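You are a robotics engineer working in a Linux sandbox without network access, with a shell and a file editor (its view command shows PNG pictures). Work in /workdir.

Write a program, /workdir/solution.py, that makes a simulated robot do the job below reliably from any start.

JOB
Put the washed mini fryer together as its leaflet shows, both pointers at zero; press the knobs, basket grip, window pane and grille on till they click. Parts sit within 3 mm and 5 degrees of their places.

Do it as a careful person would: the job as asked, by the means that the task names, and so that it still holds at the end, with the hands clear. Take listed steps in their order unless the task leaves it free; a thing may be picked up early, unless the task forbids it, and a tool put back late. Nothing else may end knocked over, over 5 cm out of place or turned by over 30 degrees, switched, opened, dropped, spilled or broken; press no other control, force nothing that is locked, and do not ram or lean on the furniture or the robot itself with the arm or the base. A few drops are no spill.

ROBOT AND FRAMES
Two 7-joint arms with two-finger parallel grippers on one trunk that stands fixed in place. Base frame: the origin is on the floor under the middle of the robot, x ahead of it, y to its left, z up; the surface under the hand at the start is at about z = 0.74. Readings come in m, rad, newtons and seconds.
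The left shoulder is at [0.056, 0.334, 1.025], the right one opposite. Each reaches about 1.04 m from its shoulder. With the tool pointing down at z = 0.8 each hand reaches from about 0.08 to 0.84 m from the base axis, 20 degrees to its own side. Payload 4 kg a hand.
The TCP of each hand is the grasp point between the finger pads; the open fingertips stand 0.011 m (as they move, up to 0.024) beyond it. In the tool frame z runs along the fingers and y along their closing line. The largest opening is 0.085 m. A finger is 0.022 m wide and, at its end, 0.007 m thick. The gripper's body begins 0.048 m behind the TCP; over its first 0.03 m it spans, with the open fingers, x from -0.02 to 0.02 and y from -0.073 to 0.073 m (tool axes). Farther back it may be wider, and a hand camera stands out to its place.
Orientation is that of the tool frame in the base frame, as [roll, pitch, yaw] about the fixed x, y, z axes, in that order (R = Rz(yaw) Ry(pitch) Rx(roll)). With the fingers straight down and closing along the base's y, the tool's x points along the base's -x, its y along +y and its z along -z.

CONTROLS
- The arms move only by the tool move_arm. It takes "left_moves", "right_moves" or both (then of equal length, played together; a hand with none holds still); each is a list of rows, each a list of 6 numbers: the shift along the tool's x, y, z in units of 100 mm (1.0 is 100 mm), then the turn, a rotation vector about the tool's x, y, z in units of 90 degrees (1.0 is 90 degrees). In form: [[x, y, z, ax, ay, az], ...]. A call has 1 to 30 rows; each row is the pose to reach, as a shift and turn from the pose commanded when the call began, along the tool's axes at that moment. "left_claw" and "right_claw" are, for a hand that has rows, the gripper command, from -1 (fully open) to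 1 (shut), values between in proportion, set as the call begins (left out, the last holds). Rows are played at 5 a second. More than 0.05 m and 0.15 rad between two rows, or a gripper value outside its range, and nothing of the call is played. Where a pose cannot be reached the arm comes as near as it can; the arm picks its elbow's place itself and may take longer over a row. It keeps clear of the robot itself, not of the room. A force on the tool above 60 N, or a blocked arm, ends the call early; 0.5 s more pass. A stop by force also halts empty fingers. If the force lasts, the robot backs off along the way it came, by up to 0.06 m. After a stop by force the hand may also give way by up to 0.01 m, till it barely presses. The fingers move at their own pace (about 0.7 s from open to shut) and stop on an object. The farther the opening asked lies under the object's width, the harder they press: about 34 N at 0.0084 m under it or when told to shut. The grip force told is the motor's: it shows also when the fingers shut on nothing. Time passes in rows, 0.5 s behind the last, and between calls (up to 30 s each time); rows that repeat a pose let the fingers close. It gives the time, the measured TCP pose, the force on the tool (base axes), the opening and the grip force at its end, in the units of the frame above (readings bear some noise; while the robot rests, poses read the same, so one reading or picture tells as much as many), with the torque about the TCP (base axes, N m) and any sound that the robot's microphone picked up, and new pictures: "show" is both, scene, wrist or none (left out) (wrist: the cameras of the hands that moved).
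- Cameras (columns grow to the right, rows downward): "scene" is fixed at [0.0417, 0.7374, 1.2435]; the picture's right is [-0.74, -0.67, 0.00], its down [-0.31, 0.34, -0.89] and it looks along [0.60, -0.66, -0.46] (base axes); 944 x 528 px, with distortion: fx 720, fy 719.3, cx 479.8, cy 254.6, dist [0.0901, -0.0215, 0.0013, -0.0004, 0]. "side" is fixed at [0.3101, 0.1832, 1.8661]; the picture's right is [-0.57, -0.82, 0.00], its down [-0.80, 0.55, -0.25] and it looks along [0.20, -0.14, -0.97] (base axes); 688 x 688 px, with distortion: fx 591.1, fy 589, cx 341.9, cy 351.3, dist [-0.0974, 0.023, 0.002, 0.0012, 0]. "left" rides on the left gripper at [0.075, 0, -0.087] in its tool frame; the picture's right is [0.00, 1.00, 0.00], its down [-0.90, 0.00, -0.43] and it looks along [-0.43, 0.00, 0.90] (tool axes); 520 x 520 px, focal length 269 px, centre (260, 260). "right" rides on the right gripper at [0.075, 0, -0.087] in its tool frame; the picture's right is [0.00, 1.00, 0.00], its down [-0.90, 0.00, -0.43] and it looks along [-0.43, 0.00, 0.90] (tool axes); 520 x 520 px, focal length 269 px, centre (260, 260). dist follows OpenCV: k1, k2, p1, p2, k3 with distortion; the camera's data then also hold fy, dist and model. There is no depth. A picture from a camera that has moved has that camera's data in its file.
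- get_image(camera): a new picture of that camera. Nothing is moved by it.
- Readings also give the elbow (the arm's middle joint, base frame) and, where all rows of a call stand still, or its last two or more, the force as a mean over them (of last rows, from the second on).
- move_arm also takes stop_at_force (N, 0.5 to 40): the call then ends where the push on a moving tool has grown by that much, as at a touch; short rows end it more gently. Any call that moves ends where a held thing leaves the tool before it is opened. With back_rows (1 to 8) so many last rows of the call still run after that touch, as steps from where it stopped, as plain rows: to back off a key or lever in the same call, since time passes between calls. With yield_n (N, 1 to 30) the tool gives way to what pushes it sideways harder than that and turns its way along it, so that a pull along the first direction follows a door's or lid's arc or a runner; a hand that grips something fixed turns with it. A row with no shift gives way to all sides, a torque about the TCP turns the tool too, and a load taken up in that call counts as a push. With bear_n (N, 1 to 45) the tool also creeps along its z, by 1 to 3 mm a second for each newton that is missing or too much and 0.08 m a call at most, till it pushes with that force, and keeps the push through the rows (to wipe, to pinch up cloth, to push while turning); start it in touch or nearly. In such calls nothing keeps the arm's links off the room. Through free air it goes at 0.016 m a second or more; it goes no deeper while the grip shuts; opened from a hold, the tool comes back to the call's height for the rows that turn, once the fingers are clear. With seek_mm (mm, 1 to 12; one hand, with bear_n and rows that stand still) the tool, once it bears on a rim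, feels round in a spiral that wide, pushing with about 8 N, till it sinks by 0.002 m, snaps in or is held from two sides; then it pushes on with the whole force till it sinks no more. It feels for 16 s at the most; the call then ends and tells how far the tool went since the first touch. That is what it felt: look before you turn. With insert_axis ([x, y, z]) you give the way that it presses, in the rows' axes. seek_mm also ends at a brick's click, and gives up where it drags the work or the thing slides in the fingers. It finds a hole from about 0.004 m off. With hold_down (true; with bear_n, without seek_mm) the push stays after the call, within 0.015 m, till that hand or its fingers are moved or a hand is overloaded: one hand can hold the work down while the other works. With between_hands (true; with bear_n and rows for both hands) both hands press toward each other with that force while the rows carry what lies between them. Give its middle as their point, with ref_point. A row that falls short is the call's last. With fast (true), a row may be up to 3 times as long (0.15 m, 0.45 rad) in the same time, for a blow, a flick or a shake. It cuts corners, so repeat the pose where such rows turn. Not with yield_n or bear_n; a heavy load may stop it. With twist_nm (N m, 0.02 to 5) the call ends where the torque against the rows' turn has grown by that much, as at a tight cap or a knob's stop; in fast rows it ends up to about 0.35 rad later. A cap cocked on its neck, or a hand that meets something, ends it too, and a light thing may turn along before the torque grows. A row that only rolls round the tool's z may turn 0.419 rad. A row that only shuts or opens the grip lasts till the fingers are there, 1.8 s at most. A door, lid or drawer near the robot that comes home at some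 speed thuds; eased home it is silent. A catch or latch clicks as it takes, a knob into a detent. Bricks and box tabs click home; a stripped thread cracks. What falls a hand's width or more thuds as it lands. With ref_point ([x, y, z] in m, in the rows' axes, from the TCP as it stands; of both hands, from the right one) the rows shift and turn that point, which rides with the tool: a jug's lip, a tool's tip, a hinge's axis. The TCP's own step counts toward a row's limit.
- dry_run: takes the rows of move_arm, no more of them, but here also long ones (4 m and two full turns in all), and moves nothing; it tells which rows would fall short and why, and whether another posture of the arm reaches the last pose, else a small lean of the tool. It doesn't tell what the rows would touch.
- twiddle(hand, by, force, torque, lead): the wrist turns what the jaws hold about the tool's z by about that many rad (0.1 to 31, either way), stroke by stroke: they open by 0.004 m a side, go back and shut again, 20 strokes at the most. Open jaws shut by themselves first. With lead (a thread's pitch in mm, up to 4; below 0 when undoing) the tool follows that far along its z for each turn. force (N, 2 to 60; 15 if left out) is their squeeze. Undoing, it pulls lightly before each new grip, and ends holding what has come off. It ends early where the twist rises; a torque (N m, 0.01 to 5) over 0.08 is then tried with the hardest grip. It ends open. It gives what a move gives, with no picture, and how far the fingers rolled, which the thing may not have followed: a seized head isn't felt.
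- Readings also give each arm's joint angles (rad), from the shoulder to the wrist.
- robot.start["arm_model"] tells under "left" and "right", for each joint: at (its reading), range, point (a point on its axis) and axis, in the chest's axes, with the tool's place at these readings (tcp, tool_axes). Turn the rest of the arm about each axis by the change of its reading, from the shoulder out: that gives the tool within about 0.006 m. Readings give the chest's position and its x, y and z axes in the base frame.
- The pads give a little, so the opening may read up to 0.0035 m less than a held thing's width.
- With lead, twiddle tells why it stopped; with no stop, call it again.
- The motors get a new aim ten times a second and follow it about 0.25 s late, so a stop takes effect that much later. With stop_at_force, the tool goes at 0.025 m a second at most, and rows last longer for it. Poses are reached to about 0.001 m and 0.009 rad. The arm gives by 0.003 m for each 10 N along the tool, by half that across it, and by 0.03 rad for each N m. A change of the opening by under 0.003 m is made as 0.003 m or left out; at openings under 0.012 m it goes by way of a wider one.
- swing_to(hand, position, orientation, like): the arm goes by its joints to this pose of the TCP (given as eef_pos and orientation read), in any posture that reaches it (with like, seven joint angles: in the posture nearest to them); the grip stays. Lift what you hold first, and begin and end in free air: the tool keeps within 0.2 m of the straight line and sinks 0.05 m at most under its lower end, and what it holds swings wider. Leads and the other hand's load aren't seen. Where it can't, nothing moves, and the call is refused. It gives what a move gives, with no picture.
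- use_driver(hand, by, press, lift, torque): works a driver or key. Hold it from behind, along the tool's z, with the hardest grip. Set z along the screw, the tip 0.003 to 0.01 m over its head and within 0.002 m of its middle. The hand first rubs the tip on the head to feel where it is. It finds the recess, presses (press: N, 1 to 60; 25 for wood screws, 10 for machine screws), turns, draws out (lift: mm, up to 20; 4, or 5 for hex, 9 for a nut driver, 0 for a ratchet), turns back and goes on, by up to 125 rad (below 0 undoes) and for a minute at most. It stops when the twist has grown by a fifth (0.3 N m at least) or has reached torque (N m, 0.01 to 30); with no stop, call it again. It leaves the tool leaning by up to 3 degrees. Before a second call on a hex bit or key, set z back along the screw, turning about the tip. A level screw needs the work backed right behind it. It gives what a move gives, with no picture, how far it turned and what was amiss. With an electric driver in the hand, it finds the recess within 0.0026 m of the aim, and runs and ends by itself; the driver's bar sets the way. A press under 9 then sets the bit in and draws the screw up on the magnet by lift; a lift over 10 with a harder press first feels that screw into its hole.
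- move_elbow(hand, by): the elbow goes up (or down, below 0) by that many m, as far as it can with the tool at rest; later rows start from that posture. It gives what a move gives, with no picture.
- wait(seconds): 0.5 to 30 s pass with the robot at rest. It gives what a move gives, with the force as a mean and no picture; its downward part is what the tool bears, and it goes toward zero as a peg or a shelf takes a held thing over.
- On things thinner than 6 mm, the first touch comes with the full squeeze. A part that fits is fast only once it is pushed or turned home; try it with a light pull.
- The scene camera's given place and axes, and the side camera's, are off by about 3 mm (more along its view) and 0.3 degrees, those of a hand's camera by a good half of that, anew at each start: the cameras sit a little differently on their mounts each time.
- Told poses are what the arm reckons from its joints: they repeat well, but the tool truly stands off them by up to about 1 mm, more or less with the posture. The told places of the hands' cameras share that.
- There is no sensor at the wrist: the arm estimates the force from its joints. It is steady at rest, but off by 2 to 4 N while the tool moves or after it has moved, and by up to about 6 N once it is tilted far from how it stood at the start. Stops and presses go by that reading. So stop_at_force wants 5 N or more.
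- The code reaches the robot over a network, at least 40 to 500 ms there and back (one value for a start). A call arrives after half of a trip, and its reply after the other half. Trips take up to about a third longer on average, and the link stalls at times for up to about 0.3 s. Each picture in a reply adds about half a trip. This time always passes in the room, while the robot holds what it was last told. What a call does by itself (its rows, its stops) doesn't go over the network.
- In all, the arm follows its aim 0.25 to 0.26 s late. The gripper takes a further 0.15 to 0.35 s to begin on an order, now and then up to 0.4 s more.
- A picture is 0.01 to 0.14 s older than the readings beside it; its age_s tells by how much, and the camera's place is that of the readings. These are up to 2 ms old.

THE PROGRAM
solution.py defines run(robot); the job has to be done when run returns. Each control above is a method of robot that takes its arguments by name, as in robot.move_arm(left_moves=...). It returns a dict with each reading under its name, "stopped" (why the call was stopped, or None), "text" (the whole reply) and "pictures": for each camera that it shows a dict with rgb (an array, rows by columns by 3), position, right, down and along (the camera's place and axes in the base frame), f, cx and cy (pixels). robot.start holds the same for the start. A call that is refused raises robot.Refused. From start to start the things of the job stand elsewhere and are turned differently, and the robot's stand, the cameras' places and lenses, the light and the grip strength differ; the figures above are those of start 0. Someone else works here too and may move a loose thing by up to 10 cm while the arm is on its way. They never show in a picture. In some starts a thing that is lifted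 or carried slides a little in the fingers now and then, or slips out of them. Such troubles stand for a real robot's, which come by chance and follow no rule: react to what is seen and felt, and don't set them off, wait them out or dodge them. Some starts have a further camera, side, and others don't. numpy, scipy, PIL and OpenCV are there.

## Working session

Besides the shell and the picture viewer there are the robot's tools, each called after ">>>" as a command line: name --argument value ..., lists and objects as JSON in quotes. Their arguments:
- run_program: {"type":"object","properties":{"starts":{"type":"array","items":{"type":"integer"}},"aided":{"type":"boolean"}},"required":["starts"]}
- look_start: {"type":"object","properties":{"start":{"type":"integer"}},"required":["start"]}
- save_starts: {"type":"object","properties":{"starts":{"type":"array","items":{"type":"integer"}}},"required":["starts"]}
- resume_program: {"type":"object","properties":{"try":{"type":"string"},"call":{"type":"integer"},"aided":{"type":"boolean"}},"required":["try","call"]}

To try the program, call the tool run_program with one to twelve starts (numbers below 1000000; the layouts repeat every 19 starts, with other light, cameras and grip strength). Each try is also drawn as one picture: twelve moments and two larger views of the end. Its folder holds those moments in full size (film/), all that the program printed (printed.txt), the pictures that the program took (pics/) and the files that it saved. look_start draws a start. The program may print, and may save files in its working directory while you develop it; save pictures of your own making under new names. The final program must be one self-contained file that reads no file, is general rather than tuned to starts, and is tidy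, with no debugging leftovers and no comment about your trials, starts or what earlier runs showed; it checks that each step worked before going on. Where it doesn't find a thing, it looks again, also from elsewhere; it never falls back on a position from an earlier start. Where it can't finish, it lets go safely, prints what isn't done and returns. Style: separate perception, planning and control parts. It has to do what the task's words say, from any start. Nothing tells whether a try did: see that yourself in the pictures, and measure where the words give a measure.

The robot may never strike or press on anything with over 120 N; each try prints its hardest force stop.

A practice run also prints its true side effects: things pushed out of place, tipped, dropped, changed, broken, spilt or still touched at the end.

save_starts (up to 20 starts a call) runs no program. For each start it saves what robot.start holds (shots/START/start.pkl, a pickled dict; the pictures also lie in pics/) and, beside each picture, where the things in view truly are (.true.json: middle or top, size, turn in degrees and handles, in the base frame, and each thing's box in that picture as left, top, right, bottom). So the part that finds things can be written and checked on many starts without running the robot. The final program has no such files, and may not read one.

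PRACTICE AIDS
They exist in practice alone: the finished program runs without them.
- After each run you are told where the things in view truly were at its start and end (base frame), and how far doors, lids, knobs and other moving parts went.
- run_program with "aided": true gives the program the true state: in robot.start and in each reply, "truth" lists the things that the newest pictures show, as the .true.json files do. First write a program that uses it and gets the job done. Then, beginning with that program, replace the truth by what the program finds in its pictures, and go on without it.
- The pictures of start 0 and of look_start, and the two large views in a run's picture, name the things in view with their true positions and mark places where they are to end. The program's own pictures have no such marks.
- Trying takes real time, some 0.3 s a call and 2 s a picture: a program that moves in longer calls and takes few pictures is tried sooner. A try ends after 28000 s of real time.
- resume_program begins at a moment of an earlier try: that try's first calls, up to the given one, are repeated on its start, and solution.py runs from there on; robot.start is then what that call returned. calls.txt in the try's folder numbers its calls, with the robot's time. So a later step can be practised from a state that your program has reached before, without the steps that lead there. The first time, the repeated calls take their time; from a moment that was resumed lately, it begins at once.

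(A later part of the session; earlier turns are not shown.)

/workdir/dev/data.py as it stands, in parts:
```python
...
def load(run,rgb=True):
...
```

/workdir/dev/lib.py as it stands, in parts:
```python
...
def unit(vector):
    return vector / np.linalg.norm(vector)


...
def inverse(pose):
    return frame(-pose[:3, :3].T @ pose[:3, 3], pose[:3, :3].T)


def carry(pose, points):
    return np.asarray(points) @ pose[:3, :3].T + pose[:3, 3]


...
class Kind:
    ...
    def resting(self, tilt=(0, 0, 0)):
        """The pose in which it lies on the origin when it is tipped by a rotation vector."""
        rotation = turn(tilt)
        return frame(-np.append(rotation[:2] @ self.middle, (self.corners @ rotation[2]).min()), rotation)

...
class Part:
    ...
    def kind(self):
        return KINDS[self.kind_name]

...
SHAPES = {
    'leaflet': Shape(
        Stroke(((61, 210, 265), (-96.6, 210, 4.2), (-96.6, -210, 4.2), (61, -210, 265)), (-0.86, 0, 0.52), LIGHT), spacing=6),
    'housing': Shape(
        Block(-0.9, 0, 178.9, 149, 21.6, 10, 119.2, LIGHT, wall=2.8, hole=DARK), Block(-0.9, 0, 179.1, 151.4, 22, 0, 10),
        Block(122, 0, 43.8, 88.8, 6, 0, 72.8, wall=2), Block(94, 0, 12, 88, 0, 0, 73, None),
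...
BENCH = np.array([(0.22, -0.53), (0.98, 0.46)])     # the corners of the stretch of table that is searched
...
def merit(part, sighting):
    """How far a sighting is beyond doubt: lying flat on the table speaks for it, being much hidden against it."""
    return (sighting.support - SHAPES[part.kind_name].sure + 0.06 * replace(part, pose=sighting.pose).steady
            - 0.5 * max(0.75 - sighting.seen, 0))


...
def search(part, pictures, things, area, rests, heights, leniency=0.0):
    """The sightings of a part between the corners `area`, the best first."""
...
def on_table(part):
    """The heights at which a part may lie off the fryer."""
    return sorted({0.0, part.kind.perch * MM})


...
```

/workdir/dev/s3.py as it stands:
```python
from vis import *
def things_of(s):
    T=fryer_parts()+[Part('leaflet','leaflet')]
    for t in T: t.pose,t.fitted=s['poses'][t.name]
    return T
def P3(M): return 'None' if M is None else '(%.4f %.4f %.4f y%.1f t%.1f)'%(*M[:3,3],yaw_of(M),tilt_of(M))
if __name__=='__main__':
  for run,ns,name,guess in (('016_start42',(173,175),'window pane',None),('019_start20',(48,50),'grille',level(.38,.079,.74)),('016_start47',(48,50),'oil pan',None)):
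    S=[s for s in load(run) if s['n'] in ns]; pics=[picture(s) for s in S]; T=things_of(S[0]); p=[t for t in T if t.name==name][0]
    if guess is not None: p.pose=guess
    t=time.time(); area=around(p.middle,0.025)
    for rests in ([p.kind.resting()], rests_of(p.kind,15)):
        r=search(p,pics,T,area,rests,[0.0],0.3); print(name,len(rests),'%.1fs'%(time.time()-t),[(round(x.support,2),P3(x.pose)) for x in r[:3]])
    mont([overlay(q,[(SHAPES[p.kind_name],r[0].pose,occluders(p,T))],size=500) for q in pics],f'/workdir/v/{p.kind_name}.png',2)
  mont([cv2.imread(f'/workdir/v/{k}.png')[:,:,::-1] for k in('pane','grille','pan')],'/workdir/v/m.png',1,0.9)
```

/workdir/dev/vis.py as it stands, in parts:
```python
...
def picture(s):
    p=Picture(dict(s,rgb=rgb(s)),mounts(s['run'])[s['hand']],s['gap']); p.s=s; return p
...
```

```bash
cd /workdir/dev; cat > z3.py <<'E'
from s3 import *
import glob,collections
sh=SHAPES['basket']
C=collections.defaultdict(list)
for r in sorted(glob.glob('/workdir/runs/024_*')):
    run=r.split('/')[-1]
    for s in load(run):
        pose=s['poses']['basket'][0]
        if pose is None or s['part'] not in('basket','basket grip'): continue
        pic=picture(s); eye=carry(inverse(pose),pic.eye)
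        el=np.degrees(np.arcsin(unit((eye-sh.points).mean(axis=0))[2]))
        C[s['part'],s['why']].append(round(el))
for k,v in C.items(): print(k,min(v),max(v),len(v))
E
python z3.py; sed -n 1,60p data.py; cat vis.py | head -40
```

```text
('basket', 'keep_record<fit<persist') 34 53 24
('basket', 'look_at<inspect<locate') 86 87 16
('basket', 'aim<take<bring') 59 60 8
('basket', 'check_hold<insert<bring') 53 54 8
('basket grip', 'keep_record<fit<persist') 64 76 24
('basket grip', 'look_at<inspect<locate') 14 67 16
('basket grip', 'aim<take<bring') 8 10 9
('basket grip', 'check_hold<insert<bring') 53 54 8
('basket grip', 'look_at<inspect<trim') 66 67 11
('basket grip', 'look_at<inspect_alone<locate_fryer') 80 80 1
('basket grip', 'look_at<look_twice<guesses_nearby') 37 38 2
('basket grip', 'look_at<look_twice<find') 15 16 2
('basket grip', 'aim<take<trim') 88 89 3
import pickle,glob,cv2,numpy as np,os
def load(run,rgb=True):
    d=run if '/' in run else f'/workdir/runs/{run}'
    S=pickle.load(open(d+'/shots.pkl','rb'))
    F=[f for f in sorted(glob.glob(d+'/pics/*.png'),key=lambda f:int(os.path.basename(f).split('_')[0])) if not os.path.basename(f).startswith('000')]
    if 'rgb' not in S[0]:
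        F=F[len(F)-len(S):] if len(F)>len(S) else F
        for s,f in zip(S,F):
            assert s['hand'] in os.path.basename(f),(f,s['hand']); s['file']=f; s['run']=os.path.basename(d)
    return S
def rgb(s):
    return s['rgb'] if 'rgb' in s else cv2.imread(s['file'])[:,:,::-1].copy()
import sys; sys.path.insert(0,'/workdir/dev')
from data import *; from mont import mont
import time
def build(files=('00_geometry','10_parts','15_shapes','16_models','20_perception','22_finding')):
    src=''.join(open(f'/workdir/src/{f}.py').read() for f in files if os.path.exists(f'/workdir/src/{f}.py'))
    open('/workdir/dev/_v%d.py'%os.getpid(),'w').write(src); fn='/workdir/dev/_v%d.py'%os.getpid()
    import linecache; linecache.getlines(fn); c=linecache.cache[fn]; linecache.cache[fn]=(c[0],None,c[2],c[3]); os.remove(fn)
    exec(compile(src,fn,'exec'),globals())
build()
def overlay(pic,items,zoom=2,box=None,gamma=0.7,mask=False,size=None):
    """items: (shape,pose,others). green found, red not"""
    P=[]
    for shape,pose,others in items:
        pts,tan,tones,w,_=edges_in_view(shape,pose,pic,others)
        if len(pts)==0: continue
        px,n=pic.outward(carry(pose,pts),tan@pose[:3,:3].T); o,c=pic.nearest_edges(px,n,tones,1.5); P.append((px,n,o,c))
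    if box is None:
        a=np.vstack([p[0] for p in P]) if P else np.array([[0,0],[520,520]]); lo=np.maximum(a.min(0)-14,0).astype(int); hi=np.minimum(a.max(0)+14,520).astype(int); box=(*lo,*hi)
    x0,y0,x1,y1=box
    if size: zoom=min(size/(x1-x0),size/(y1-y0))
    im=(255*(pic.rgb/255)**gamma).astype(np.uint8)
    if mask: im[pic.masked>0,2]=160
    im=cv2.resize(im[y0:y1,x0:x1],None,fx=zoom,fy=zoom,interpolation=cv2.INTER_CUBIC)
    for px,n,o,c in P:
        for p,oo,cc in zip(px,o,c):
            q=((p-(x0,y0)+0.5)*zoom-0.5)*16
            cv2.circle(im,(int(q[0]),int(q[1])),16,(0,255,0) if cc/(1+oo**4)>0.5 else (255,0,0),-1,cv2.LINE_AA,4)
    return im

def fit_params(make,P,free,groups,iters=4,psig=1.0,reach=2.0,verbose=True,first=(4,3,2,2,1.5,1.5)):
    """groups: dicts pics, pose, prior, spread, others, [pivot]. P dict of params"""
    P=dict(P); P0=dict(P)
    for it in range(iters):
        sh=make(P); D=[]
        for k in free:
            for e in (0.01,-0.01,0.001,-0.001):
                s2=make({**P,k:P[k]+e})
                if len(s2.points)==len(sh.points) and abs(s2.points-sh.points).max()<abs(e)*MM*6: break
            else: print('no deriv',k); s2=sh
            D.append((s2.points-sh.points)/e)
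```

```bash
cd /workdir/dev; cat > z4.py <<'E'
from s3 import *
import glob,sys
for r in sorted(glob.glob('/workdir/runs/02[456]_*'))[int(sys.argv[1])::2]:
    run=r.split('/')[-1]; S=load(run)
    sv=[s for s in S if 'survey' in s['why'] or 'dictcomp' in s['why']][:6]
    after=[s for s in S if s['n']>sv[-1]['n']][0]
    T=things_of(after); b=[t for t in T if t.name=='basket'][0]; P=b.pose
    for t in T:
        if t.kind_name not in('leaflet','housing','cover','pan','heater'): t.pose=None
    t0=time.time(); f=search(b,[picture(s) for s in sv],T,BENCH,[b.kind.resting()],on_table(b))
    print(run,P is not None and P3(P),[(round(float(x.support),2),round(float(merit(b,x)),2),P3(x.pose)) for x in f[:2]],'%.0fs'%(time.time()-t0),flush=True)
E
(python z4.py 0 > /tmp/a0.txt 2>&1 & python z4.py 1 > /tmp/a1.txt 2>&1; wait); cat /tmp/a0.txt /tmp/a1.txt
```

```text
024_start76 (0.4931 0.3401 0.7398 y22.2 t0.1) [(0.89, 0.19, '(0.4931 0.3401 0.7398 y22.2 t0.1)')] 12s
024_start78 (0.5398 0.3349 0.7390 y2.6 t0.1) [(0.87, 0.17, '(0.5398 0.3349 0.7390 y2.6 t0.1)')] 10s
024_start80 (0.5529 0.3442 0.7399 y-7.2 t0.1) [(0.88, 0.18, '(0.5529 0.3442 0.7399 y-7.2 t0.1)')] 11s
024_start82 (0.5572 0.3385 0.7398 y17.6 t0.1) [(0.85, 0.15, '(0.5572 0.3385 0.7398 y17.6 t0.1)')] 12s
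025_start108 False [] 9s
025_start110 (0.5360 0.3563 0.7402 y6.3 t0.2) [(0.93, 0.23, '(0.5360 0.3563 0.7402 y6.3 t0.2)')] 6s
025_start112 (0.4931 0.3233 0.7400 y7.2 t0.1) [(0.9, 0.2, '(0.4931 0.3233 0.7400 y7.2 t0.1)')] 8s
025_start114 (0.4941 0.3416 0.7403 y22.3 t0.1) [(0.9, 0.2, '(0.4941 0.3416 0.7403 y22.3 t0.1)')] 11s
026_start116 (0.5426 0.3370 0.7402 y2.4 t0.2) [(0.93, 0.23, '(0.5426 0.3370 0.7402 y2.4 t0.2)')] 6s
026_start118 (0.5527 0.3436 0.7390 y-7.3 t0.1) [(0.91, 0.21, '(0.5527 0.3436 0.7390 y-7.3 t0.1)')] 7s
026_start120 (0.5575 0.3387 0.7400 y17.6 t0.1) [(0.86, 0.16, '(0.5575 0.3387 0.7400 y17.6 t0.1)')] 10s
026_start122 (0.4831 0.3367 0.7398 y-12.2 t0.2) [(0.89, 0.19, '(0.4831 0.3367 0.7398 y-12.2 t0.2)')] 10s
024_start77 (0.5552 0.3424 0.7391 y-23.5 t0.1) [(0.89, 0.19, '(0.5552 0.3424 0.7391 y-23.5 t0.1)')] 11s
024_start79 (0.5135 0.3516 0.7396 y11.5 t0.0) [(0.86, 0.16, '(0.5135 0.3516 0.7396 y11.5 t0.0)')] 11s
024_start81 (0.4868 0.3437 0.7402 y-5.5 t0.1) [(0.92, 0.22, '(0.4868 0.3437 0.7402 y-5.5 t0.1)')] 7s
024_start83 (0.5577 0.3534 0.7400 y12.6 t0.1) [(0.88, 0.18, '(0.5577 0.3534 0.7400 y12.6 t0.1)')] 10s
025_start109 (0.4800 0.3380 0.7402 y1.3 t0.1) [(0.83, 0.13, '(0.4800 0.3380 0.7402 y1.3 t0.1)')] 11s
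025_start111 (0.4438 0.3301 0.7395 y12.9 t0.2) [(0.81, 0.11, '(0.4438 0.3301 0.7395 y12.9 t0.2)')] 12s
025_start113 (0.5794 0.3703 0.7401 y1.8 t0.1) [(0.92, 0.22, '(0.5794 0.3703 0.7401 y1.8 t0.1)')] 8s
025_start115 (0.5569 0.3417 0.7401 y-23.5 t0.2) [(0.95, 0.25, '(0.5569 0.3417 0.7401 y-23.5 t0.2)')] 7s
026_start117 False [] 11s
026_start119 False [] 10s
026_start121 (0.5574 0.3547 0.7402 y12.7 t0.2) [(0.9, 0.2, '(0.5574 0.3547 0.7402 y12.7 t0.2)')] 10s
026_start123 (0.5646 0.3410 0.7404 y5.8 t0.2) [(0.92, 0.22, '(0.5646 0.3410 0.7404 y5.8 t0.2)')] 7s
```

```bash
cd /workdir; cat dev/h_heat.py; cat src/90_dev.py; cat dev/sum.sh; bash dev/mk.sh dev ../dev/h_heat.py
```

```text
import os
SEED=int(os.getcwd().split('start')[-1]); RNG=np.random.default_rng(SEED+2000)
W={'heating unit':.5,'temperature knob':.6,'timer knob':.5,'basket':.4,'basket grip':.6,'cover':.4}
DROP={'basket'} if SEED%4==3 else {'heating unit'}; LAST=list(DROP)[0]; say('NOTE drops',sorted(DROP))
_go=Scout.go_along
def go_along(s,hand,route,**o):
    f=sys._getframe(1)
    if f.f_code.co_name=='convey' and f.f_back.f_code.co_name=='insert' and s.hold.part.name in DROP:
        h=s.hold; DROP.discard(h.part.name)
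        L=np.cumsum([0]+[apart(a,b)[0] for a,b in zip(route,route[1:])]); fr=RNG.uniform(.75,.92) if LAST=='basket' else RNG.uniform(.15,.85); k=int(np.clip(np.searchsorted(L,fr*L[-1]),1,len(route)-1))
        _go(s,hand,route[:k],**o); say('NOTE DROP',h.part.name,'frac %.2f'%fr,P3(s.driver.pose(hand)@inverse(h.tools[0])))
        s.driver.grip([hand],min(h.grasp.width+0.014,WIDEST)); s.driver.call('wait',seconds=0.5)
        s.driver.move({hand:[raised(s.driver.aims[hand],0.04 if h.part.kind.height>.03 else 0.01)]}); s.driver.grip([hand],0); return False
    return _go(s,hand,route,**o)
Scout.go_along=go_along
def upto(A):
    A.persist(A.get_ready,A.parts[0])
    for p in A.parts[1:3]+A.parts[5:6]*(LAST=='basket'):
        if not A.persist(A.fit,p): print('Not done',p.name); break
    else: print('test part done')
    A.persist(A.park_hands,A.parts[0])
HOOKS.append(upto)

# ---------------- development overlay ----------------
import pickle, sys, traceback, time
TRUE_NAMES={'housing':'mini fryer housing','pan':'enamel oil pan','heater':'heating unit','knob':'pointer knob','basket':'small mesh basket','grip':'basket grip','cover':'mini fryer cover','pane':'window pane','pale pad':'grease filter pad','dark pad':'charcoal filter pad','grille':'vent grille','leaflet':'mini fryer leaflet'}
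LOG=open('log.txt','w'); SHOTS=[]; CTX=[]; ASM=[]; T0=time.time(); HOOKS=[]
def say(*a): print(*a,file=LOG,flush=True)
def P3(M): return 'None' if M is None else '(%.4f %.4f %.4f y%.1f t%.1f)'%(*M[:3,3],yaw_of(M),tilt_of(M))
def stack():
    f=sys._getframe(2); n=[]
    while f:
        if f.f_code.co_name not in('call','move','<listcomp>','<dictcomp>','<module>','run','wrap','photograph','look','_call','_photo','inner','go_along') and 'solution' in f.f_code.co_filename: n.append(f.f_code.co_name)
        f=f.f_back
    return '<'.join(n[:3])
_c=Driver.call
def _call(s,control,**kw):
    st=_c(s,control,**kw); L=s.readings; s.n=getattr(s,'n',0)+1
    hs=[h for h in HANDS if h+'_moves' in kw or kw.get('hand')==h]
    say(s.n,'%.0f'%L['time_s'],stack(),{k:v for k,v in kw.items() if k in('stop_at_force','bear_n','seek_mm')} or '',*['%s %s n%d F%s g%.1f/%.0f E%.2f/%.2f'%(h[0],np.round(L[h+'_eef_pos'],4).tolist(),len(kw.get(h+'_moves',[])),L[h+'_contact_force'],L[h+'_finger_gap']*1e3,L[h+'_grip_force'],L[h+'_elbow'][1],np.linalg.norm(L[h+'_elbow']-ASM[0].arms[h].elbow(s.pose(h)))) for h in hs],'STOP '+st.replace('the force on the tool changed by as much as was asked','touch').replace('stopped in row','').replace('; the commanded pose is now the measured one','')[:200] if st else '','HEARD '+str(L['heard']) if L.get('heard') else '')
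    return st
Driver.call=_call
def _photo(s,hand):
    r=s.robot.get_image(camera=hand); s.n=getattr(s,'n',0)+1; raw=dict(r['pictures'][hand]); raw['truth']=r.get('truth') or []; raw['n']=s.n
    A=ASM[0]; cur=CTX[-1] if CTX else None
    SHOTS.append(dict({k:v for k,v in raw.items() if k!='rgb'},hand=hand,gap=s.gap(hand),why=stack(),part=cur,tool=s.pose(hand),aim=s.aims[hand],poses={p.name:(None if p.pose is None else p.pose.copy(),p.fitted) for p in A.things},hold=A.hold and (A.hold.part.name,A.hold.hands,A.hold.tools)))
    t=[(x['centre'],x['yaw']+90,x['tilt']) for x in raw['truth'] if cur and x['name']==TRUE_NAMES[next(p for p in A.things if p.name==cur).kind_name]]
    say(s.n,'PIC',hand[0],stack(),*(['true',*t] if t else []))
    return raw
Driver.photograph=_photo
def spy(owner,name,text,before=False):
    f=owner[name] if isinstance(owner,dict) else getattr(owner,name)
    def inner(*a,**k):
        if before: say(text(*a))
        r=f(*a,**k)
        if not before: say(text(r,*a))
        return r
    owner.__setitem__(name,inner) if isinstance(owner,dict) else setattr(owner,name,inner)
G=globals()
def _fit(s,step,part): CTX.append(part.name); return '===== %s cpu %.0f wall %.0f'%(part.name,time.process_time(),time.time()-T0)
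spy(Assembly,'persist',_fit,True)
spy(Assembly,'take',lambda s,h:'  TAKE %s spin %.0f lean %s w %.0f %s -> %s'%(h.hands,*(lambda a:(a[0],np.round(a[1])))(spin_and_lean(h.part.pose@h.tools[0])),h.grasp.width*1e3,P3(h.part.pose),P3(h.goal)),True)
spy(G,'search',lambda r,p,pics,T,area,rests,hs,*a:'  SEARCH %s r%d h%d cpu%.0f %s'%(p.name,len(rests),len(hs),time.process_time(),' '.join('%.2f%s'%(x.support,P3(x.pose)) for x in r[:3])))
spy(Scout,'find',lambda r,s,p:'  NOTE found %s %s'%(p.name,P3(r)))
spy(Scout,'find_fallen',lambda r,s,p:'  NOTE fallen %s %s cpu%.0f'%(p.name,P3(r),time.process_time()))
spy(G,'how_it_fell',lambda r,p,pics,T,place:'  FELL %s %s'%(place.round(3),[(round(x.support,2),round(x.seen,2),P3(x.pose)) for x in r]))
spy(G,'plan_trim',lambda r,p:'  TRIM %s %.4f %.1f'%(p.name,*apart(r,p.pose)))
spy(G,'plan_righting',lambda r,*a:'  NOTE righting %s cpu%.0f'%(r and (r.hands,P3(r.goal)),time.process_time()))
spy(G,'measure',lambda r,p,*a:'  MEASURE %s %s %s'%(p.name,P3(r[0] if r else None),'CHANGED' if r and r[1] else ''))
spy(G,'gauge',lambda r,p,*a:'  GAUGE %.2f d%s a%.1f %s'%(r.support,np.round((r.pose-p.pose)[:3,3]*1e3,1),apart(r.pose,p.pose)[1],'NOTE slid' if r.support>.55 and (apart(r.pose,p.pose)[0]>.0025 or apart(r.pose,p.pose)[1]>2) else ''))
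_follow=follow
def follow(part,pictures,things,guess,*a):
    r=_follow(part,pictures,things,guess,*a); who=sys._getframe(1).f_code.co_name
    if who not in('search',): say('    follow',who,part.name,'%.2f seen %.2f'%(r.support,r.seen),np.round((r.pose-guess)[:3,3]*1e3,1),'a%.1f'%apart(r.pose,guess)[1])
    return r
spy(Part,'is_seated',lambda r,p:'  SEATED %s %s a%.1f'%(r,np.round((inverse(p.nearest_seat())@p.pose)[:3,3]*1e3,1),apart(p.nearest_seat(),p.pose)[1]))
_init=Setback.__init__
def init(s,msg): say('  SETBACK',msg); _init(s,msg)
Setback.__init__=init
def run(robot):
    A=Assembly(robot); ASM.append(A)
    try:
        if HOOKS: HOOKS[0](A)
        else: A.run()
    except Exception: say(traceback.format_exc()); print(traceback.format_exc()[-150:])
    finally: pickle.dump(SHOTS,open('shots.pkl','wb')); pickle.dump(A.mounts,open('mounts.pkl','wb')); say('END cpu %.0f wall %.0f'%(time.process_time(),time.time()-T0))
#!/bin/bash
# one short report for each of the last N runs
for d in $(ls -d /workdir/runs/* | tail -${1:-1}); do echo "## $(basename $d) $(tail -1 $d/log.txt) calls $(wc -l < $d/calls.txt) elbow $(grep -o 'E-0\.[0-9]*' $d/log.txt | sort | tail -1) | $(tail -1 $d/printed.txt | cut -c1-80)"
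awk '/^=====/{p=$2" "$3} /SETBACK|Traceback|Error|NOTE|CHANGED/{print "   ",n,p,$0} /^[0-9]/{n=$1} /STOP/ && !/touch/{print "   ",p,$1,$3,substr($0,index($0,"STOP"),110)} /HEARD/ && !/snap/{print "   ",p,$1,$3,substr($0,index($0,"HEARD"))} /seek_mm/{print "   ",p,$1,"seek"} /<press<fit/ && /lower/{print "   ",p,$1,"fingertip press"}' $d/log.txt | sed 's/ cpu//;s/  */ /g' | cut -c1-170 | head -${2:-12}; done
```

>>> run_program --starts '[127,131,135,139]' --aided true

```text
start 127: the program ran to its end; ended at 311 s after 129 calls; force stops 0; side effects: none; picture: runs/027_start127/film.png
truly, at the start (base frame, m): enamel oil pan middle [0.6, 0.154, 0.786], turned -96.0 degrees; heating unit middle [0.556, -0.231, 0.809], turned -96.0 degrees; small mesh basket middle [0.55, 0.337, 0.786], turned -93.0 degrees; mini fryer cover middle [0.5, -0.394, 0.767], turned -89.0 degrees; grease filter pad middle [0.784, 0.267, 0.756], turned -94.0 degrees; charcoal filter pad middle [0.793, 0.382, 0.756], turned -94.0 degrees; pointer knob middle [0.755, 0.164, 0.748], turned -83.0 degrees; pointer knob middle [0.738, 0.097, 0.748], turned -85.0 degrees; basket grip middle [0.697, 0.311, 0.749], turned 178.0 degrees; window pane middle [0.722, -0.335, 0.746], turned -89.0 degrees; vent grille middle [0.821, -0.369, 0.746], turned -104.0 degrees; mini fryer housing middle [0.603, -0.05, 0.803], turned -90.0 degrees; golden spring roll middle [0.546, 0.495, 0.755], turned -3.0 degrees; golden spring roll middle [0.543, 0.543, 0.755], turned 2.0 degrees; small nugget middle [0.641, 0.503, 0.754], turned 4.0 degrees; golden spring roll middle [0.546, 0.591, 0.755], turned -2.0 degrees
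truly, at the end (base frame, m): enamel oil pan middle [0.593, -0.051, 0.817], turned -89.0 degrees; heating unit middle [0.634, -0.051, 0.847], turned -90.0 degrees; small mesh basket middle [0.559, -0.05, 0.835], turned -89.0 degrees; mini fryer cover middle [0.5, -0.394, 0.767], turned -89.0 degrees; grease filter pad middle [0.784, 0.267, 0.756], turned -94.0 degrees; charcoal filter pad middle [0.793, 0.382, 0.756], turned -94.0 degrees; pointer knob middle [0.755, 0.164, 0.748], turned -83.0 degrees; pointer knob middle [0.738, 0.097, 0.748], turned -85.0 degrees; basket grip middle [0.697, 0.311, 0.749], turned 178.0 degrees; window pane middle [0.722, -0.335, 0.746], turned -89.0 degrees; vent grille middle [0.821, -0.369, 0.746], turned -104.0 degrees; golden spring roll middle [0.546, 0.495, 0.755], turned -3.0 degrees; small nugget middle [0.641, 0.503, 0.754], turned 4.0 degrees; draining tray middle [0.61, 0.567, 0.746], turned -90.0 degrees; small nugget middle [0.641, 0.567, 0.754], turned -10.0 degrees; small nugget middle [0.709, 0.503, 0.754], turned -3.0 degrees
the basket is not in the fingers; trying again
test part done

start 131: the program ran to its end; ended at 3283 s after 1019 calls; force stops 0; side effects: none; picture: runs/027_start131/film.png
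truly, at the start (base frame, m): enamel oil pan middle [0.554, 0.147, 0.786], turned -95.0 degrees; heating unit middle [0.664, -0.229, 0.809], turned -87.0 degrees; small mesh basket middle [0.494, 0.323, 0.786], turned -83.0 degrees; mini fryer cover middle [0.56, -0.433, 0.767], turned -94.0 degrees; grease filter pad middle [0.775, 0.247, 0.756], turned -86.0 degrees; charcoal filter pad middle [0.767, 0.362, 0.756], turned -86.0 degrees; pointer knob middle [0.754, 0.142, 0.748], turned -93.0 degrees; pointer knob middle [0.725, 0.075, 0.748], turned -114.0 degrees; basket grip middle [0.624, 0.35, 0.749], turned 180.0 degrees; window pane middle [0.712, -0.383, 0.746], turned -89.0 degrees; vent grille middle [0.88, -0.334, 0.746], turned -86.0 degrees; golden spring roll middle [0.546, 0.495, 0.755], turned -3.0 degrees; golden spring roll middle [0.543, 0.543, 0.755], turned 2.0 degrees; mini fryer housing middle [0.603, -0.05, 0.803], turned -90.0 degrees; small nugget middle [0.641, 0.503, 0.754], turned 4.0 degrees; golden spring roll middle [0.546, 0.591, 0.755], turned -2.0 degrees
truly, at the end (base frame, m): enamel oil pan middle [0.594, -0.051, 0.817], turned -90.0 degrees; heating unit middle [0.636, -0.051, 0.848], turned -90.0 degrees; small mesh basket middle [0.474, 0.237, 0.769], turned 104.0 degrees; mini fryer cover middle [0.56, -0.433, 0.767], turned -94.0 degrees; grease filter pad middle [0.775, 0.247, 0.756], turned -86.0 degrees; charcoal filter pad middle [0.767, 0.362, 0.756], turned -86.0 degrees; pointer knob middle [0.754, 0.142, 0.748], turned -93.0 degrees; pointer knob middle [0.725, 0.075, 0.748], turned -114.0 degrees; basket grip middle [0.624, 0.35, 0.749], turned 180.0 degrees; window pane middle [0.712, -0.383, 0.746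], turned -89.0 degrees; vent grille middle [0.88, -0.334, 0.746], turned -86.0 degrees; golden spring roll middle [0.546, 0.495, 0.755], turned -3.0 degrees; golden spring roll middle [0.543, 0.543, 0.755], turned 2.0 degrees; small nugget middle [0.641, 0.503, 0.754], turned 4.0 degrees; golden spring roll middle [0.546, 0.591, 0.755], turned -2.0 degrees; draining tray middle [0.61, 0.567, 0.746], turned -90.0 degrees
the basket is not in the fingers; trying again
the basket is not in the fingers; trying again
the basket is not in the fingers; trying again
the basket is not in the fingers; trying again
the basket is not in the fingers; trying again
the basket is not in the fingers; trying again
the basket is not in the fingers; trying again
the basket is not in the fingers; trying again
the basket is not in the fingers; trying again
the basket is not in the fingers; trying again
the basket is not in the fingers; trying again
the basket is not in the fingers; trying again
the basket is not in the fingers; trying again
the basket is not in the fingers; trying again
the basket is not in the fingers; trying again
the basket is not in the fingers; trying again
Not done basket

start 135: the program ran to its end; ended at 406 s after 159 calls; force stops 0; side effects: none; picture: runs/027_start135/film.png
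truly, at the start (base frame, m): enamel oil pan middle [0.563, 0.154, 0.786], turned -87.0 degrees; heating unit middle [0.602, -0.217, 0.809], turned -86.0 degrees; small mesh basket middle [0.541, 0.337, 0.786], turned -87.0 degrees; mini fryer cover middle [0.449, -0.409, 0.767], turned -102.0 degrees; grease filter pad middle [0.84, 0.251, 0.756], turned -86.0 degrees; charcoal filter pad middle [0.832, 0.366, 0.756], turned -86.0 degrees; pointer knob middle [0.749, 0.169, 0.748], turned -120.0 degrees; pointer knob middle [0.743, 0.092, 0.748], turned -109.0 degrees; basket grip middle [0.698, 0.324, 0.749], turned 157.0 degrees; window pane middle [0.631, -0.427, 0.746], turned -106.0 degrees; vent grille middle [0.774, -0.409, 0.746], turned -117.0 degrees; mini fryer housing middle [0.603, -0.05, 0.803], turned -90.0 degrees; golden spring roll middle [0.546, 0.495, 0.755], turned -3.0 degrees; golden spring roll middle [0.543, 0.543, 0.755], turned 2.0 degrees; small nugget middle [0.641, 0.503, 0.754], turned 4.0 degrees; small nugget middle [0.709, 0.503, 0.754], turned -3.0 degrees
truly, at the end (base frame, m): enamel oil pan middle [0.594, -0.049, 0.817], turned -90.0 degrees; heating unit middle [0.634, -0.049, 0.847], turned -90.0 degrees; small mesh basket middle [0.559, -0.05, 0.835], turned -90.0 degrees; mini fryer cover middle [0.449, -0.409, 0.767], turned -102.0 degrees; grease filter pad middle [0.84, 0.251, 0.756], turned -86.0 degrees; charcoal filter pad middle [0.832, 0.366, 0.756], turned -86.0 degrees; pointer knob middle [0.749, 0.169, 0.748], turned -120.0 degrees; pointer knob middle [0.743, 0.092, 0.748], turned -109.0 degrees; basket grip middle [0.698, 0.324, 0.749], turned 157.0 degrees; window pane middle [0.631, -0.427, 0.746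], turned -106.0 degrees; vent grille middle [0.774, -0.409, 0.746], turned -117.0 degrees; golden spring roll middle [0.546, 0.495, 0.755], turned -3.0 degrees; golden spring roll middle [0.543, 0.543, 0.755], turned 2.0 degrees; small nugget middle [0.641, 0.503, 0.754], turned 4.0 degrees; golden spring roll middle [0.546, 0.591, 0.755], turned -2.0 degrees; draining tray middle [0.61, 0.567, 0.746], turned -90.0 degrees
the basket is not in the fingers; trying again
the basket is not in the fingers; trying again
test part done

start 139: the program ran to its end; ended at 776 s after 264 calls; force stops 0; side effects: none; picture: runs/027_start139/film.png
truly, at the start (base frame, m): enamel oil pan middle [0.564, 0.15, 0.786], turned -92.0 degrees; heating unit middle [0.529, -0.224, 0.809], turned -91.0 degrees; small mesh basket middle [0.557, 0.338, 0.786], turned -72.0 degrees; mini fryer cover middle [0.527, -0.404, 0.767], turned -90.0 degrees; grease filter pad middle [0.802, 0.245, 0.756], turned -119.0 degrees; charcoal filter pad middle [0.858, 0.346, 0.756], turned -119.0 degrees; pointer knob middle [0.712, 0.072, 0.748], turned -112.0 degrees; pointer knob middle [0.69, 0.176, 0.748], turned -93.0 degrees; basket grip middle [0.714, 0.355, 0.749], turned -169.0 degrees; window pane middle [0.706, -0.42, 0.746], turned -92.0 degrees; vent grille middle [0.72, -0.268, 0.746], turned -87.0 degrees; mini fryer housing middle [0.603, -0.05, 0.803], turned -90.0 degrees; golden spring roll middle [0.546, 0.495, 0.755], turned -3.0 degrees; golden spring roll middle [0.543, 0.543, 0.755], turned 2.0 degrees; small nugget middle [0.641, 0.503, 0.754], turned 4.0 degrees; golden spring roll middle [0.546, 0.591, 0.755], turned -2.0 degrees
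truly, at the end (base frame, m): enamel oil pan middle [0.594, -0.051, 0.817], turned -90.0 degrees; heating unit middle [0.634, -0.05, 0.847], turned -90.0 degrees; small mesh basket middle [0.554, -0.052, 0.858], turned -87.0 degrees; mini fryer cover middle [0.527, -0.404, 0.767], turned -90.0 degrees; grease filter pad middle [0.802, 0.245, 0.756], turned -119.0 degrees; charcoal filter pad middle [0.858, 0.346, 0.756], turned -119.0 degrees; pointer knob middle [0.712, 0.072, 0.748], turned -112.0 degrees; pointer knob middle [0.69, 0.176, 0.748], turned -93.0 degrees; basket grip middle [0.714, 0.355, 0.749], turned -169.0 degrees; window pane middle [0.706, -0.42, 0.746], turned -92.0 degrees; vent grille middle [0.72, -0.268, 0.746], turned -87.0 degrees; golden spring roll middle [0.546, 0.495, 0.755], turned -3.0 degrees; golden spring roll middle [0.543, 0.543, 0.755], turned 2.0 degrees; small nugget middle [0.641, 0.503, 0.754], turned 4.0 degrees; draining tray middle [0.61, 0.567, 0.746], turned -90.0 degrees; small nugget middle [0.641, 0.567, 0.754], turned -10.0 degrees
the basket is not in the fingers; trying again
the basket is not to be seen; trying again
the basket is not to be seen; trying again
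the basket is not to be seen; trying again
Not done basket
```

```bash
cd /workdir; for s in 131 139 135; do echo "#### $s"; awk '/===== basket/{f=1} f' runs/027_start$s/log.txt | grep -E 'SETBACK|NOTE|TAKE|FELL|true|MEASURE|SEARCH' | cut -c1-210 | head -48; done
```

```text
#### 131
84 PIC l keep_record<fit<persist true ([0.494, 0.323, 0.786], 7.0, 0)
87 PIC r keep_record<fit<persist true ([0.494, 0.323, 0.786], 7.0, 0)
89 PIC r keep_record<fit<persist true ([0.494, 0.323, 0.786], 7.0, 0)
92 PIC l look_at<inspect<locate true ([0.494, 0.323, 0.786], 7.0, 0)
  MEASURE basket (0.4947 0.3233 0.7401 y7.3 t0.1) 
  TAKE ('left',) spin -83 lean [0. 0.] w 13 (0.4947 0.3232 0.7400 y7.3 t0.0) -> (0.5599 -0.0515 0.7893 y-0.2 t0.1)
94 PIC l aim<take<bring true ([0.494, 0.323, 0.786], 7.0, 0)
NOTE DROP basket frac 0.76 (0.5588 0.0516 0.8909 y-0.2 t0.3)
  SETBACK the basket is not in the fingers
106 PIC r look_at<inspect_alone<locate_fryer true ([0.474, 0.237, 0.769], 194.0, 167)
109 PIC l find_fallen<locate<fit true ([0.474, 0.237, 0.769], 194.0, 167)
112 PIC r find_fallen<locate<fit true ([0.474, 0.237, 0.769], 194.0, 167)
114 PIC r find_fallen<locate<fit true ([0.474, 0.237, 0.769], 194.0, 167)
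  SEARCH basket r1 h1 cpu103 
  SEARCH basket r104 h1 cpu139 0.74(0.5206 0.2458 0.7503 y-166.5 t12.5)
  FELL [0.5   0.195 0.765] [(np.float64(0.74), np.float64(0.6), '(0.5206 0.2458 0.7503 y-166.5 t12.5)')]
117 PIC l look_at<inspect<find_fallen true ([0.474, 0.237, 0.769], 194.0, 167)
  MEASURE basket None 
119 PIC l look_at<inspect<find_fallen true ([0.474, 0.237, 0.769], 194.0, 167)
  MEASURE basket None 
  SEARCH basket r1 h1 cpu142 
  SEARCH basket r104 h1 cpu175 
  SEARCH basket r1 h11 cpu176 
  SEARCH basket r104 h11 cpu246 
  FELL [0.54  0.095 0.855] []
  SEARCH basket r1 h1 cpu247 
  SEARCH basket r104 h1 cpu277 
  FELL [0.4   0.245 0.745] []
  NOTE fallen basket None cpu277
121 PIC l look_at<look_twice<guesses_nearby true ([0.474, 0.237, 0.769], 194.0, 167)
123 PIC l look_at<look_twice<guesses_nearby true ([0.474, 0.237, 0.769], 194.0, 167)
  SEARCH basket r1 h1 cpu282 
  SEARCH basket r5 h1 cpu298 0.73(0.5202 0.2453 0.7511 y-166.2 t12.9) 0.64(0.4737 0.2338 0.7621 y13.8 t12.8) 0.57(0.4994 0.2083 0.7605 y105.4 t15.1)
  SEARCH basket r71 h1 cpu355 0.73(0.5202 0.2453 0.7511 y-166.2 t12.9) 0.64(0.4737 0.2338 0.7621 y13.8 t12.8) 0.64(0.5156 0.2065 0.8087 y108.0 t42.3)
125 PIC l look_at<look_twice<find true ([0.474, 0.237, 0.769], 194.0, 167)
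127 PIC l look_at<look_twice<find true ([0.474, 0.237, 0.769], 194.0, 167)
  SEARCH basket r1 h1 cpu358 
  SEARCH basket r104 h1 cpu378 0.69(0.5196 0.2473 0.7510 y-166.2 t13.1) 0.69(0.5196 0.2473 0.7510 y-166.2 t13.1) 0.69(0.5196 0.2473 0.7510 y-166.2 t13.1)
129 PIC l look_at<look_twice<find true ([0.474, 0.237, 0.769], 194.0, 167)
131 PIC l look_at<look_twice<find true ([0.474, 0.237, 0.769], 194.0, 167)
  SEARCH basket r1 h1 cpu380 
  SEARCH basket r104 h1 cpu400 0.74(0.4722 0.2359 0.7626 y13.7 t13.1) 0.74(0.4722 0.2359 0.7626 y13.7 t13.1) 0.74(0.4722 0.2359 0.7626 y13.7 t13.1)
133 PIC l look_at<look_twice<find true ([0.474, 0.237, 0.769], 194.0, 167)
135 PIC l look_at<look_twice<find true ([0.474, 0.237, 0.769], 194.0, 167)
  SEARCH basket r1 h1 cpu402 
  SEARCH basket r104 h1 cpu423 0.71(0.4731 0.2365 0.7633 y14.1 t13.4) 0.71(0.4731 0.2366 0.7633 y14.1 t13.4) 0.71(0.4731 0.2366 0.7633 y14.1 t13.4)
137 PIC l look_at<look_twice<find true ([0.474, 0.237, 0.769], 194.0, 167)
139 PIC l look_at<look_twice<find true ([0.474, 0.237, 0.769], 194.0, 167)
#### 139
85 PIC l keep_record<fit<persist true ([0.557, 0.338, 0.786], 18.0, 0)
88 PIC r keep_record<fit<persist true ([0.557, 0.338, 0.786], 18.0, 0)
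90 PIC r keep_record<fit<persist true ([0.557, 0.338, 0.786], 18.0, 0)
93 PIC l look_at<inspect<locate true ([0.557, 0.338, 0.786], 18.0, 0)
  MEASURE basket (0.5590 0.3388 0.7406 y17.7 t0.1) 
  TAKE ('left',) spin -72 lean [0. 0.] w 13 (0.5589 0.3388 0.7400 y17.7 t0.0) -> (0.5609 -0.0497 0.7883 y-0.0 t0.1)
95 PIC l aim<take<bring true ([0.557, 0.338, 0.786], 18.0, 0)
NOTE DROP basket frac 0.89 (0.5596 -0.0070 0.8927 y0.1 t0.1)
  SETBACK the basket is not in the fingers
107 PIC r look_at<inspect_alone<locate_fryer true ([0.554, -0.052, 0.858], 3.0, 49)
110 PIC l find_fallen<locate<fit true ([0.554, -0.052, 0.858], 3.0, 49)
113 PIC r find_fallen<locate<fit true ([0.554, -0.052, 0.858], 3.0, 49)
115 PIC r find_fallen<locate<fit true ([0.554, -0.052, 0.858], 3.0, 49)
117 PIC r look_at<inspect<find_fallen true ([0.554, -0.052, 0.858], 3.0, 49)
  MEASURE basket None 
119 PIC r look_at<inspect<find_fallen true ([0.554, -0.052, 0.858], 3.0, 49)
  MEASURE basket None 
  SEARCH basket r1 h11 cpu116 
  SEARCH basket r104 h11 cpu195 
  FELL [ 0.59  -0.015  0.865] []
  SEARCH basket r1 h1 cpu198 
  SEARCH basket r104 h1 cpu227 
  FELL [ 0.5   -0.075  0.755] []
  SEARCH basket r1 h1 cpu231 
  SEARCH basket r104 h1 cpu258 
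  FELL [0.49  0.035 0.755] []
  NOTE fallen basket None cpu258
121 PIC r look_at<look_twice<guesses_nearby true ([0.554, -0.052, 0.858], 3.0, 49)
123 PIC r look_at<look_twice<guesses_nearby true ([0.554, -0.052, 0.858], 3.0, 49)
  SEARCH basket r1 h1 cpu260 
  SEARCH basket r5 h1 cpu275 
  SEARCH basket r71 h1 cpu329 
127 PIC l look_at<look_twice<guesses_anywhere true ([0.554, -0.052, 0.858], 3.0, 49)
129 PIC l look_at<look_twice<guesses_anywhere true ([0.554, -0.052, 0.858], 3.0, 49)
131 PIC l look_at<look_twice<guesses_anywhere true ([0.554, -0.052, 0.858], 3.0, 49)
133 PIC l look_at<look_twice<guesses_anywhere true ([0.554, -0.052, 0.858], 3.0, 49)
136 PIC r look_at<look_twice<guesses_anywhere true ([0.554, -0.052, 0.858], 3.0, 49)
138 PIC r look_at<look_twice<guesses_anywhere true ([0.554, -0.052, 0.858], 3.0, 49)
141 PIC r look_at<look_twice<guesses_anywhere true ([0.554, -0.052, 0.858], 3.0, 49)
145 PIC r look_at<look_twice<guesses_anywhere true ([0.554, -0.052, 0.858], 3.0, 49)
148 PIC r look_at<look_twice<guesses_anywhere true ([0.554, -0.052, 0.858], 3.0, 49)
152 PIC r look_at<look_twice<guesses_anywhere true ([0.554, -0.052, 0.858], 3.0, 49)
155 PIC r look_at<look_twice<guesses_anywhere true ([0.554, -0.052, 0.858], 3.0, 49)
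157 PIC r look_at<look_twice<guesses_anywhere true ([0.554, -0.052, 0.858], 3.0, 49)
  SEARCH basket r5 h1 cpu437 
  NOTE found basket None
  SETBACK the basket is not to be seen
159 PIC r look_at<inspect_alone<locate_fryer true ([0.554, -0.052, 0.858], 3.0, 49)
#### 135
86 PIC l keep_record<fit<persist true ([0.541, 0.337, 0.786], 3.0, 0)
89 PIC r keep_record<fit<persist true ([0.541, 0.337, 0.786], 3.0, 0)
91 PIC r keep_record<fit<persist true ([0.541, 0.337, 0.786], 3.0, 0)
94 PIC l look_at<inspect<locate true ([0.541, 0.337, 0.786], 3.0, 0)
  MEASURE basket (0.5404 0.3372 0.7397 y2.7 t0.0) 
  TAKE ('left',) spin -87 lean [0. 0.] w 13 (0.5404 0.3372 0.7400 y2.7 t0.0) -> (0.5580 -0.0491 0.7905 y-0.0 t0.0)
96 PIC l aim<take<bring true ([0.541, 0.337, 0.786], 3.0, 0)
NOTE DROP basket frac 0.83 (0.5590 0.1000 0.8870 y0.2 t0.1)
  SETBACK the basket is not in the fingers
109 PIC r look_at<inspect_alone<locate_fryer true ([0.562, 0.141, 0.786], 0.0, 0)
112 PIC l find_fallen<locate<fit true ([0.562, 0.141, 0.786], 0.0, 0)
115 PIC r find_fallen<locate<fit true ([0.562, 0.141, 0.786], 0.0, 0)
117 PIC r find_fallen<locate<fit true ([0.562, 0.141, 0.786], 0.0, 0)
  SEARCH basket r1 h1 cpu105 0.87(0.5617 0.1410 0.7411 y-0.4 t0.2) 0.86(0.6109 0.1407 0.7409 y179.6 t0.2)
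  SEARCH basket r104 h1 cpu144 0.87(0.5617 0.1414 0.7413 y-0.6 t0.8) 0.87(0.5617 0.1414 0.7413 y-0.6 t0.8) 0.87(0.5617 0.1414 0.7413 y-0.6 t0.8)
  FELL [0.59  0.125 0.795] [(np.float64(0.87), np.float64(1.0), '(0.5617 0.1410 0.7411 y-0.4 t0.2)')]
120 PIC l look_at<inspect<find_fallen true ([0.562, 0.141, 0.786], 0.0, 0)
  MEASURE basket (0.5622 0.1414 0.7400 y-0.3 t0.2) 
  NOTE fallen basket (0.5622 0.1414 0.7400 y-0.3 t0.2) cpu146
  TAKE ('left',) spin -90 lean [0. 0.] w 13 (0.5622 0.1413 0.7400 y-0.3 t0.0) -> (0.5580 -0.0490 0.7903 y-0.1 t0.0)
122 PIC l aim<take<bring true ([0.562, 0.141, 0.786], 0.0, 0)
  SETBACK the basket is not in the fingers
132 PIC r look_at<inspect_alone<locate_fryer true ([0.561, 0.135, 0.786], 1.0, 0)
135 PIC l find_fallen<locate<fit true ([0.561, 0.135, 0.786], 1.0, 0)
138 PIC r find_fallen<locate<fit true ([0.561, 0.135, 0.786], 1.0, 0)
140 PIC r find_fallen<locate<fit true ([0.561, 0.135, 0.786], 1.0, 0)
  SEARCH basket r1 h1 cpu156 0.87(0.5601 0.1359 0.7410 y1.5 t0.2) 0.87(0.6093 0.1372 0.7408 y-178.6 t0.2)
  SEARCH basket r104 h1 cpu192 0.88(0.6092 0.1375 0.7412 y-178.5 t0.9) 0.88(0.6092 0.1375 0.7412 y-178.5 t0.9) 0.88(0.6092 0.1375 0.7412 y-178.5 t0.9)
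  FELL [0.59  0.115 0.815] [(np.float64(0.87), np.float64(1.0), '(0.5601 0.1359 0.7410 y1.5 t0.2)')]
143 PIC l look_at<inspect<find_fallen true ([0.561, 0.135, 0.786], 1.0, 0)
  MEASURE basket (0.5603 0.1361 0.7403 y1.6 t0.2) 
  NOTE fallen basket (0.5603 0.1361 0.7403 y1.6 t0.2) cpu193
  TAKE ('left',) spin -88 lean [0. 0.] w 13 (0.5603 0.1359 0.7400 y1.6 t0.0) -> (0.5581 -0.0492 0.7903 y-0.1 t0.0)
145 PIC l aim<take<bring true ([0.561, 0.135, 0.786], 1.0, 0)
151 PIC l check_hold<insert<bring true ([0.558, -0.049, 0.924], 0.0, 0)
158 PIC r look_at<inspect<locate true ([0.559, -0.05, 0.835], 0.0, 1)
  MEASURE basket (0.5586 -0.0494 0.7895 y0.0 t0.1) 
```

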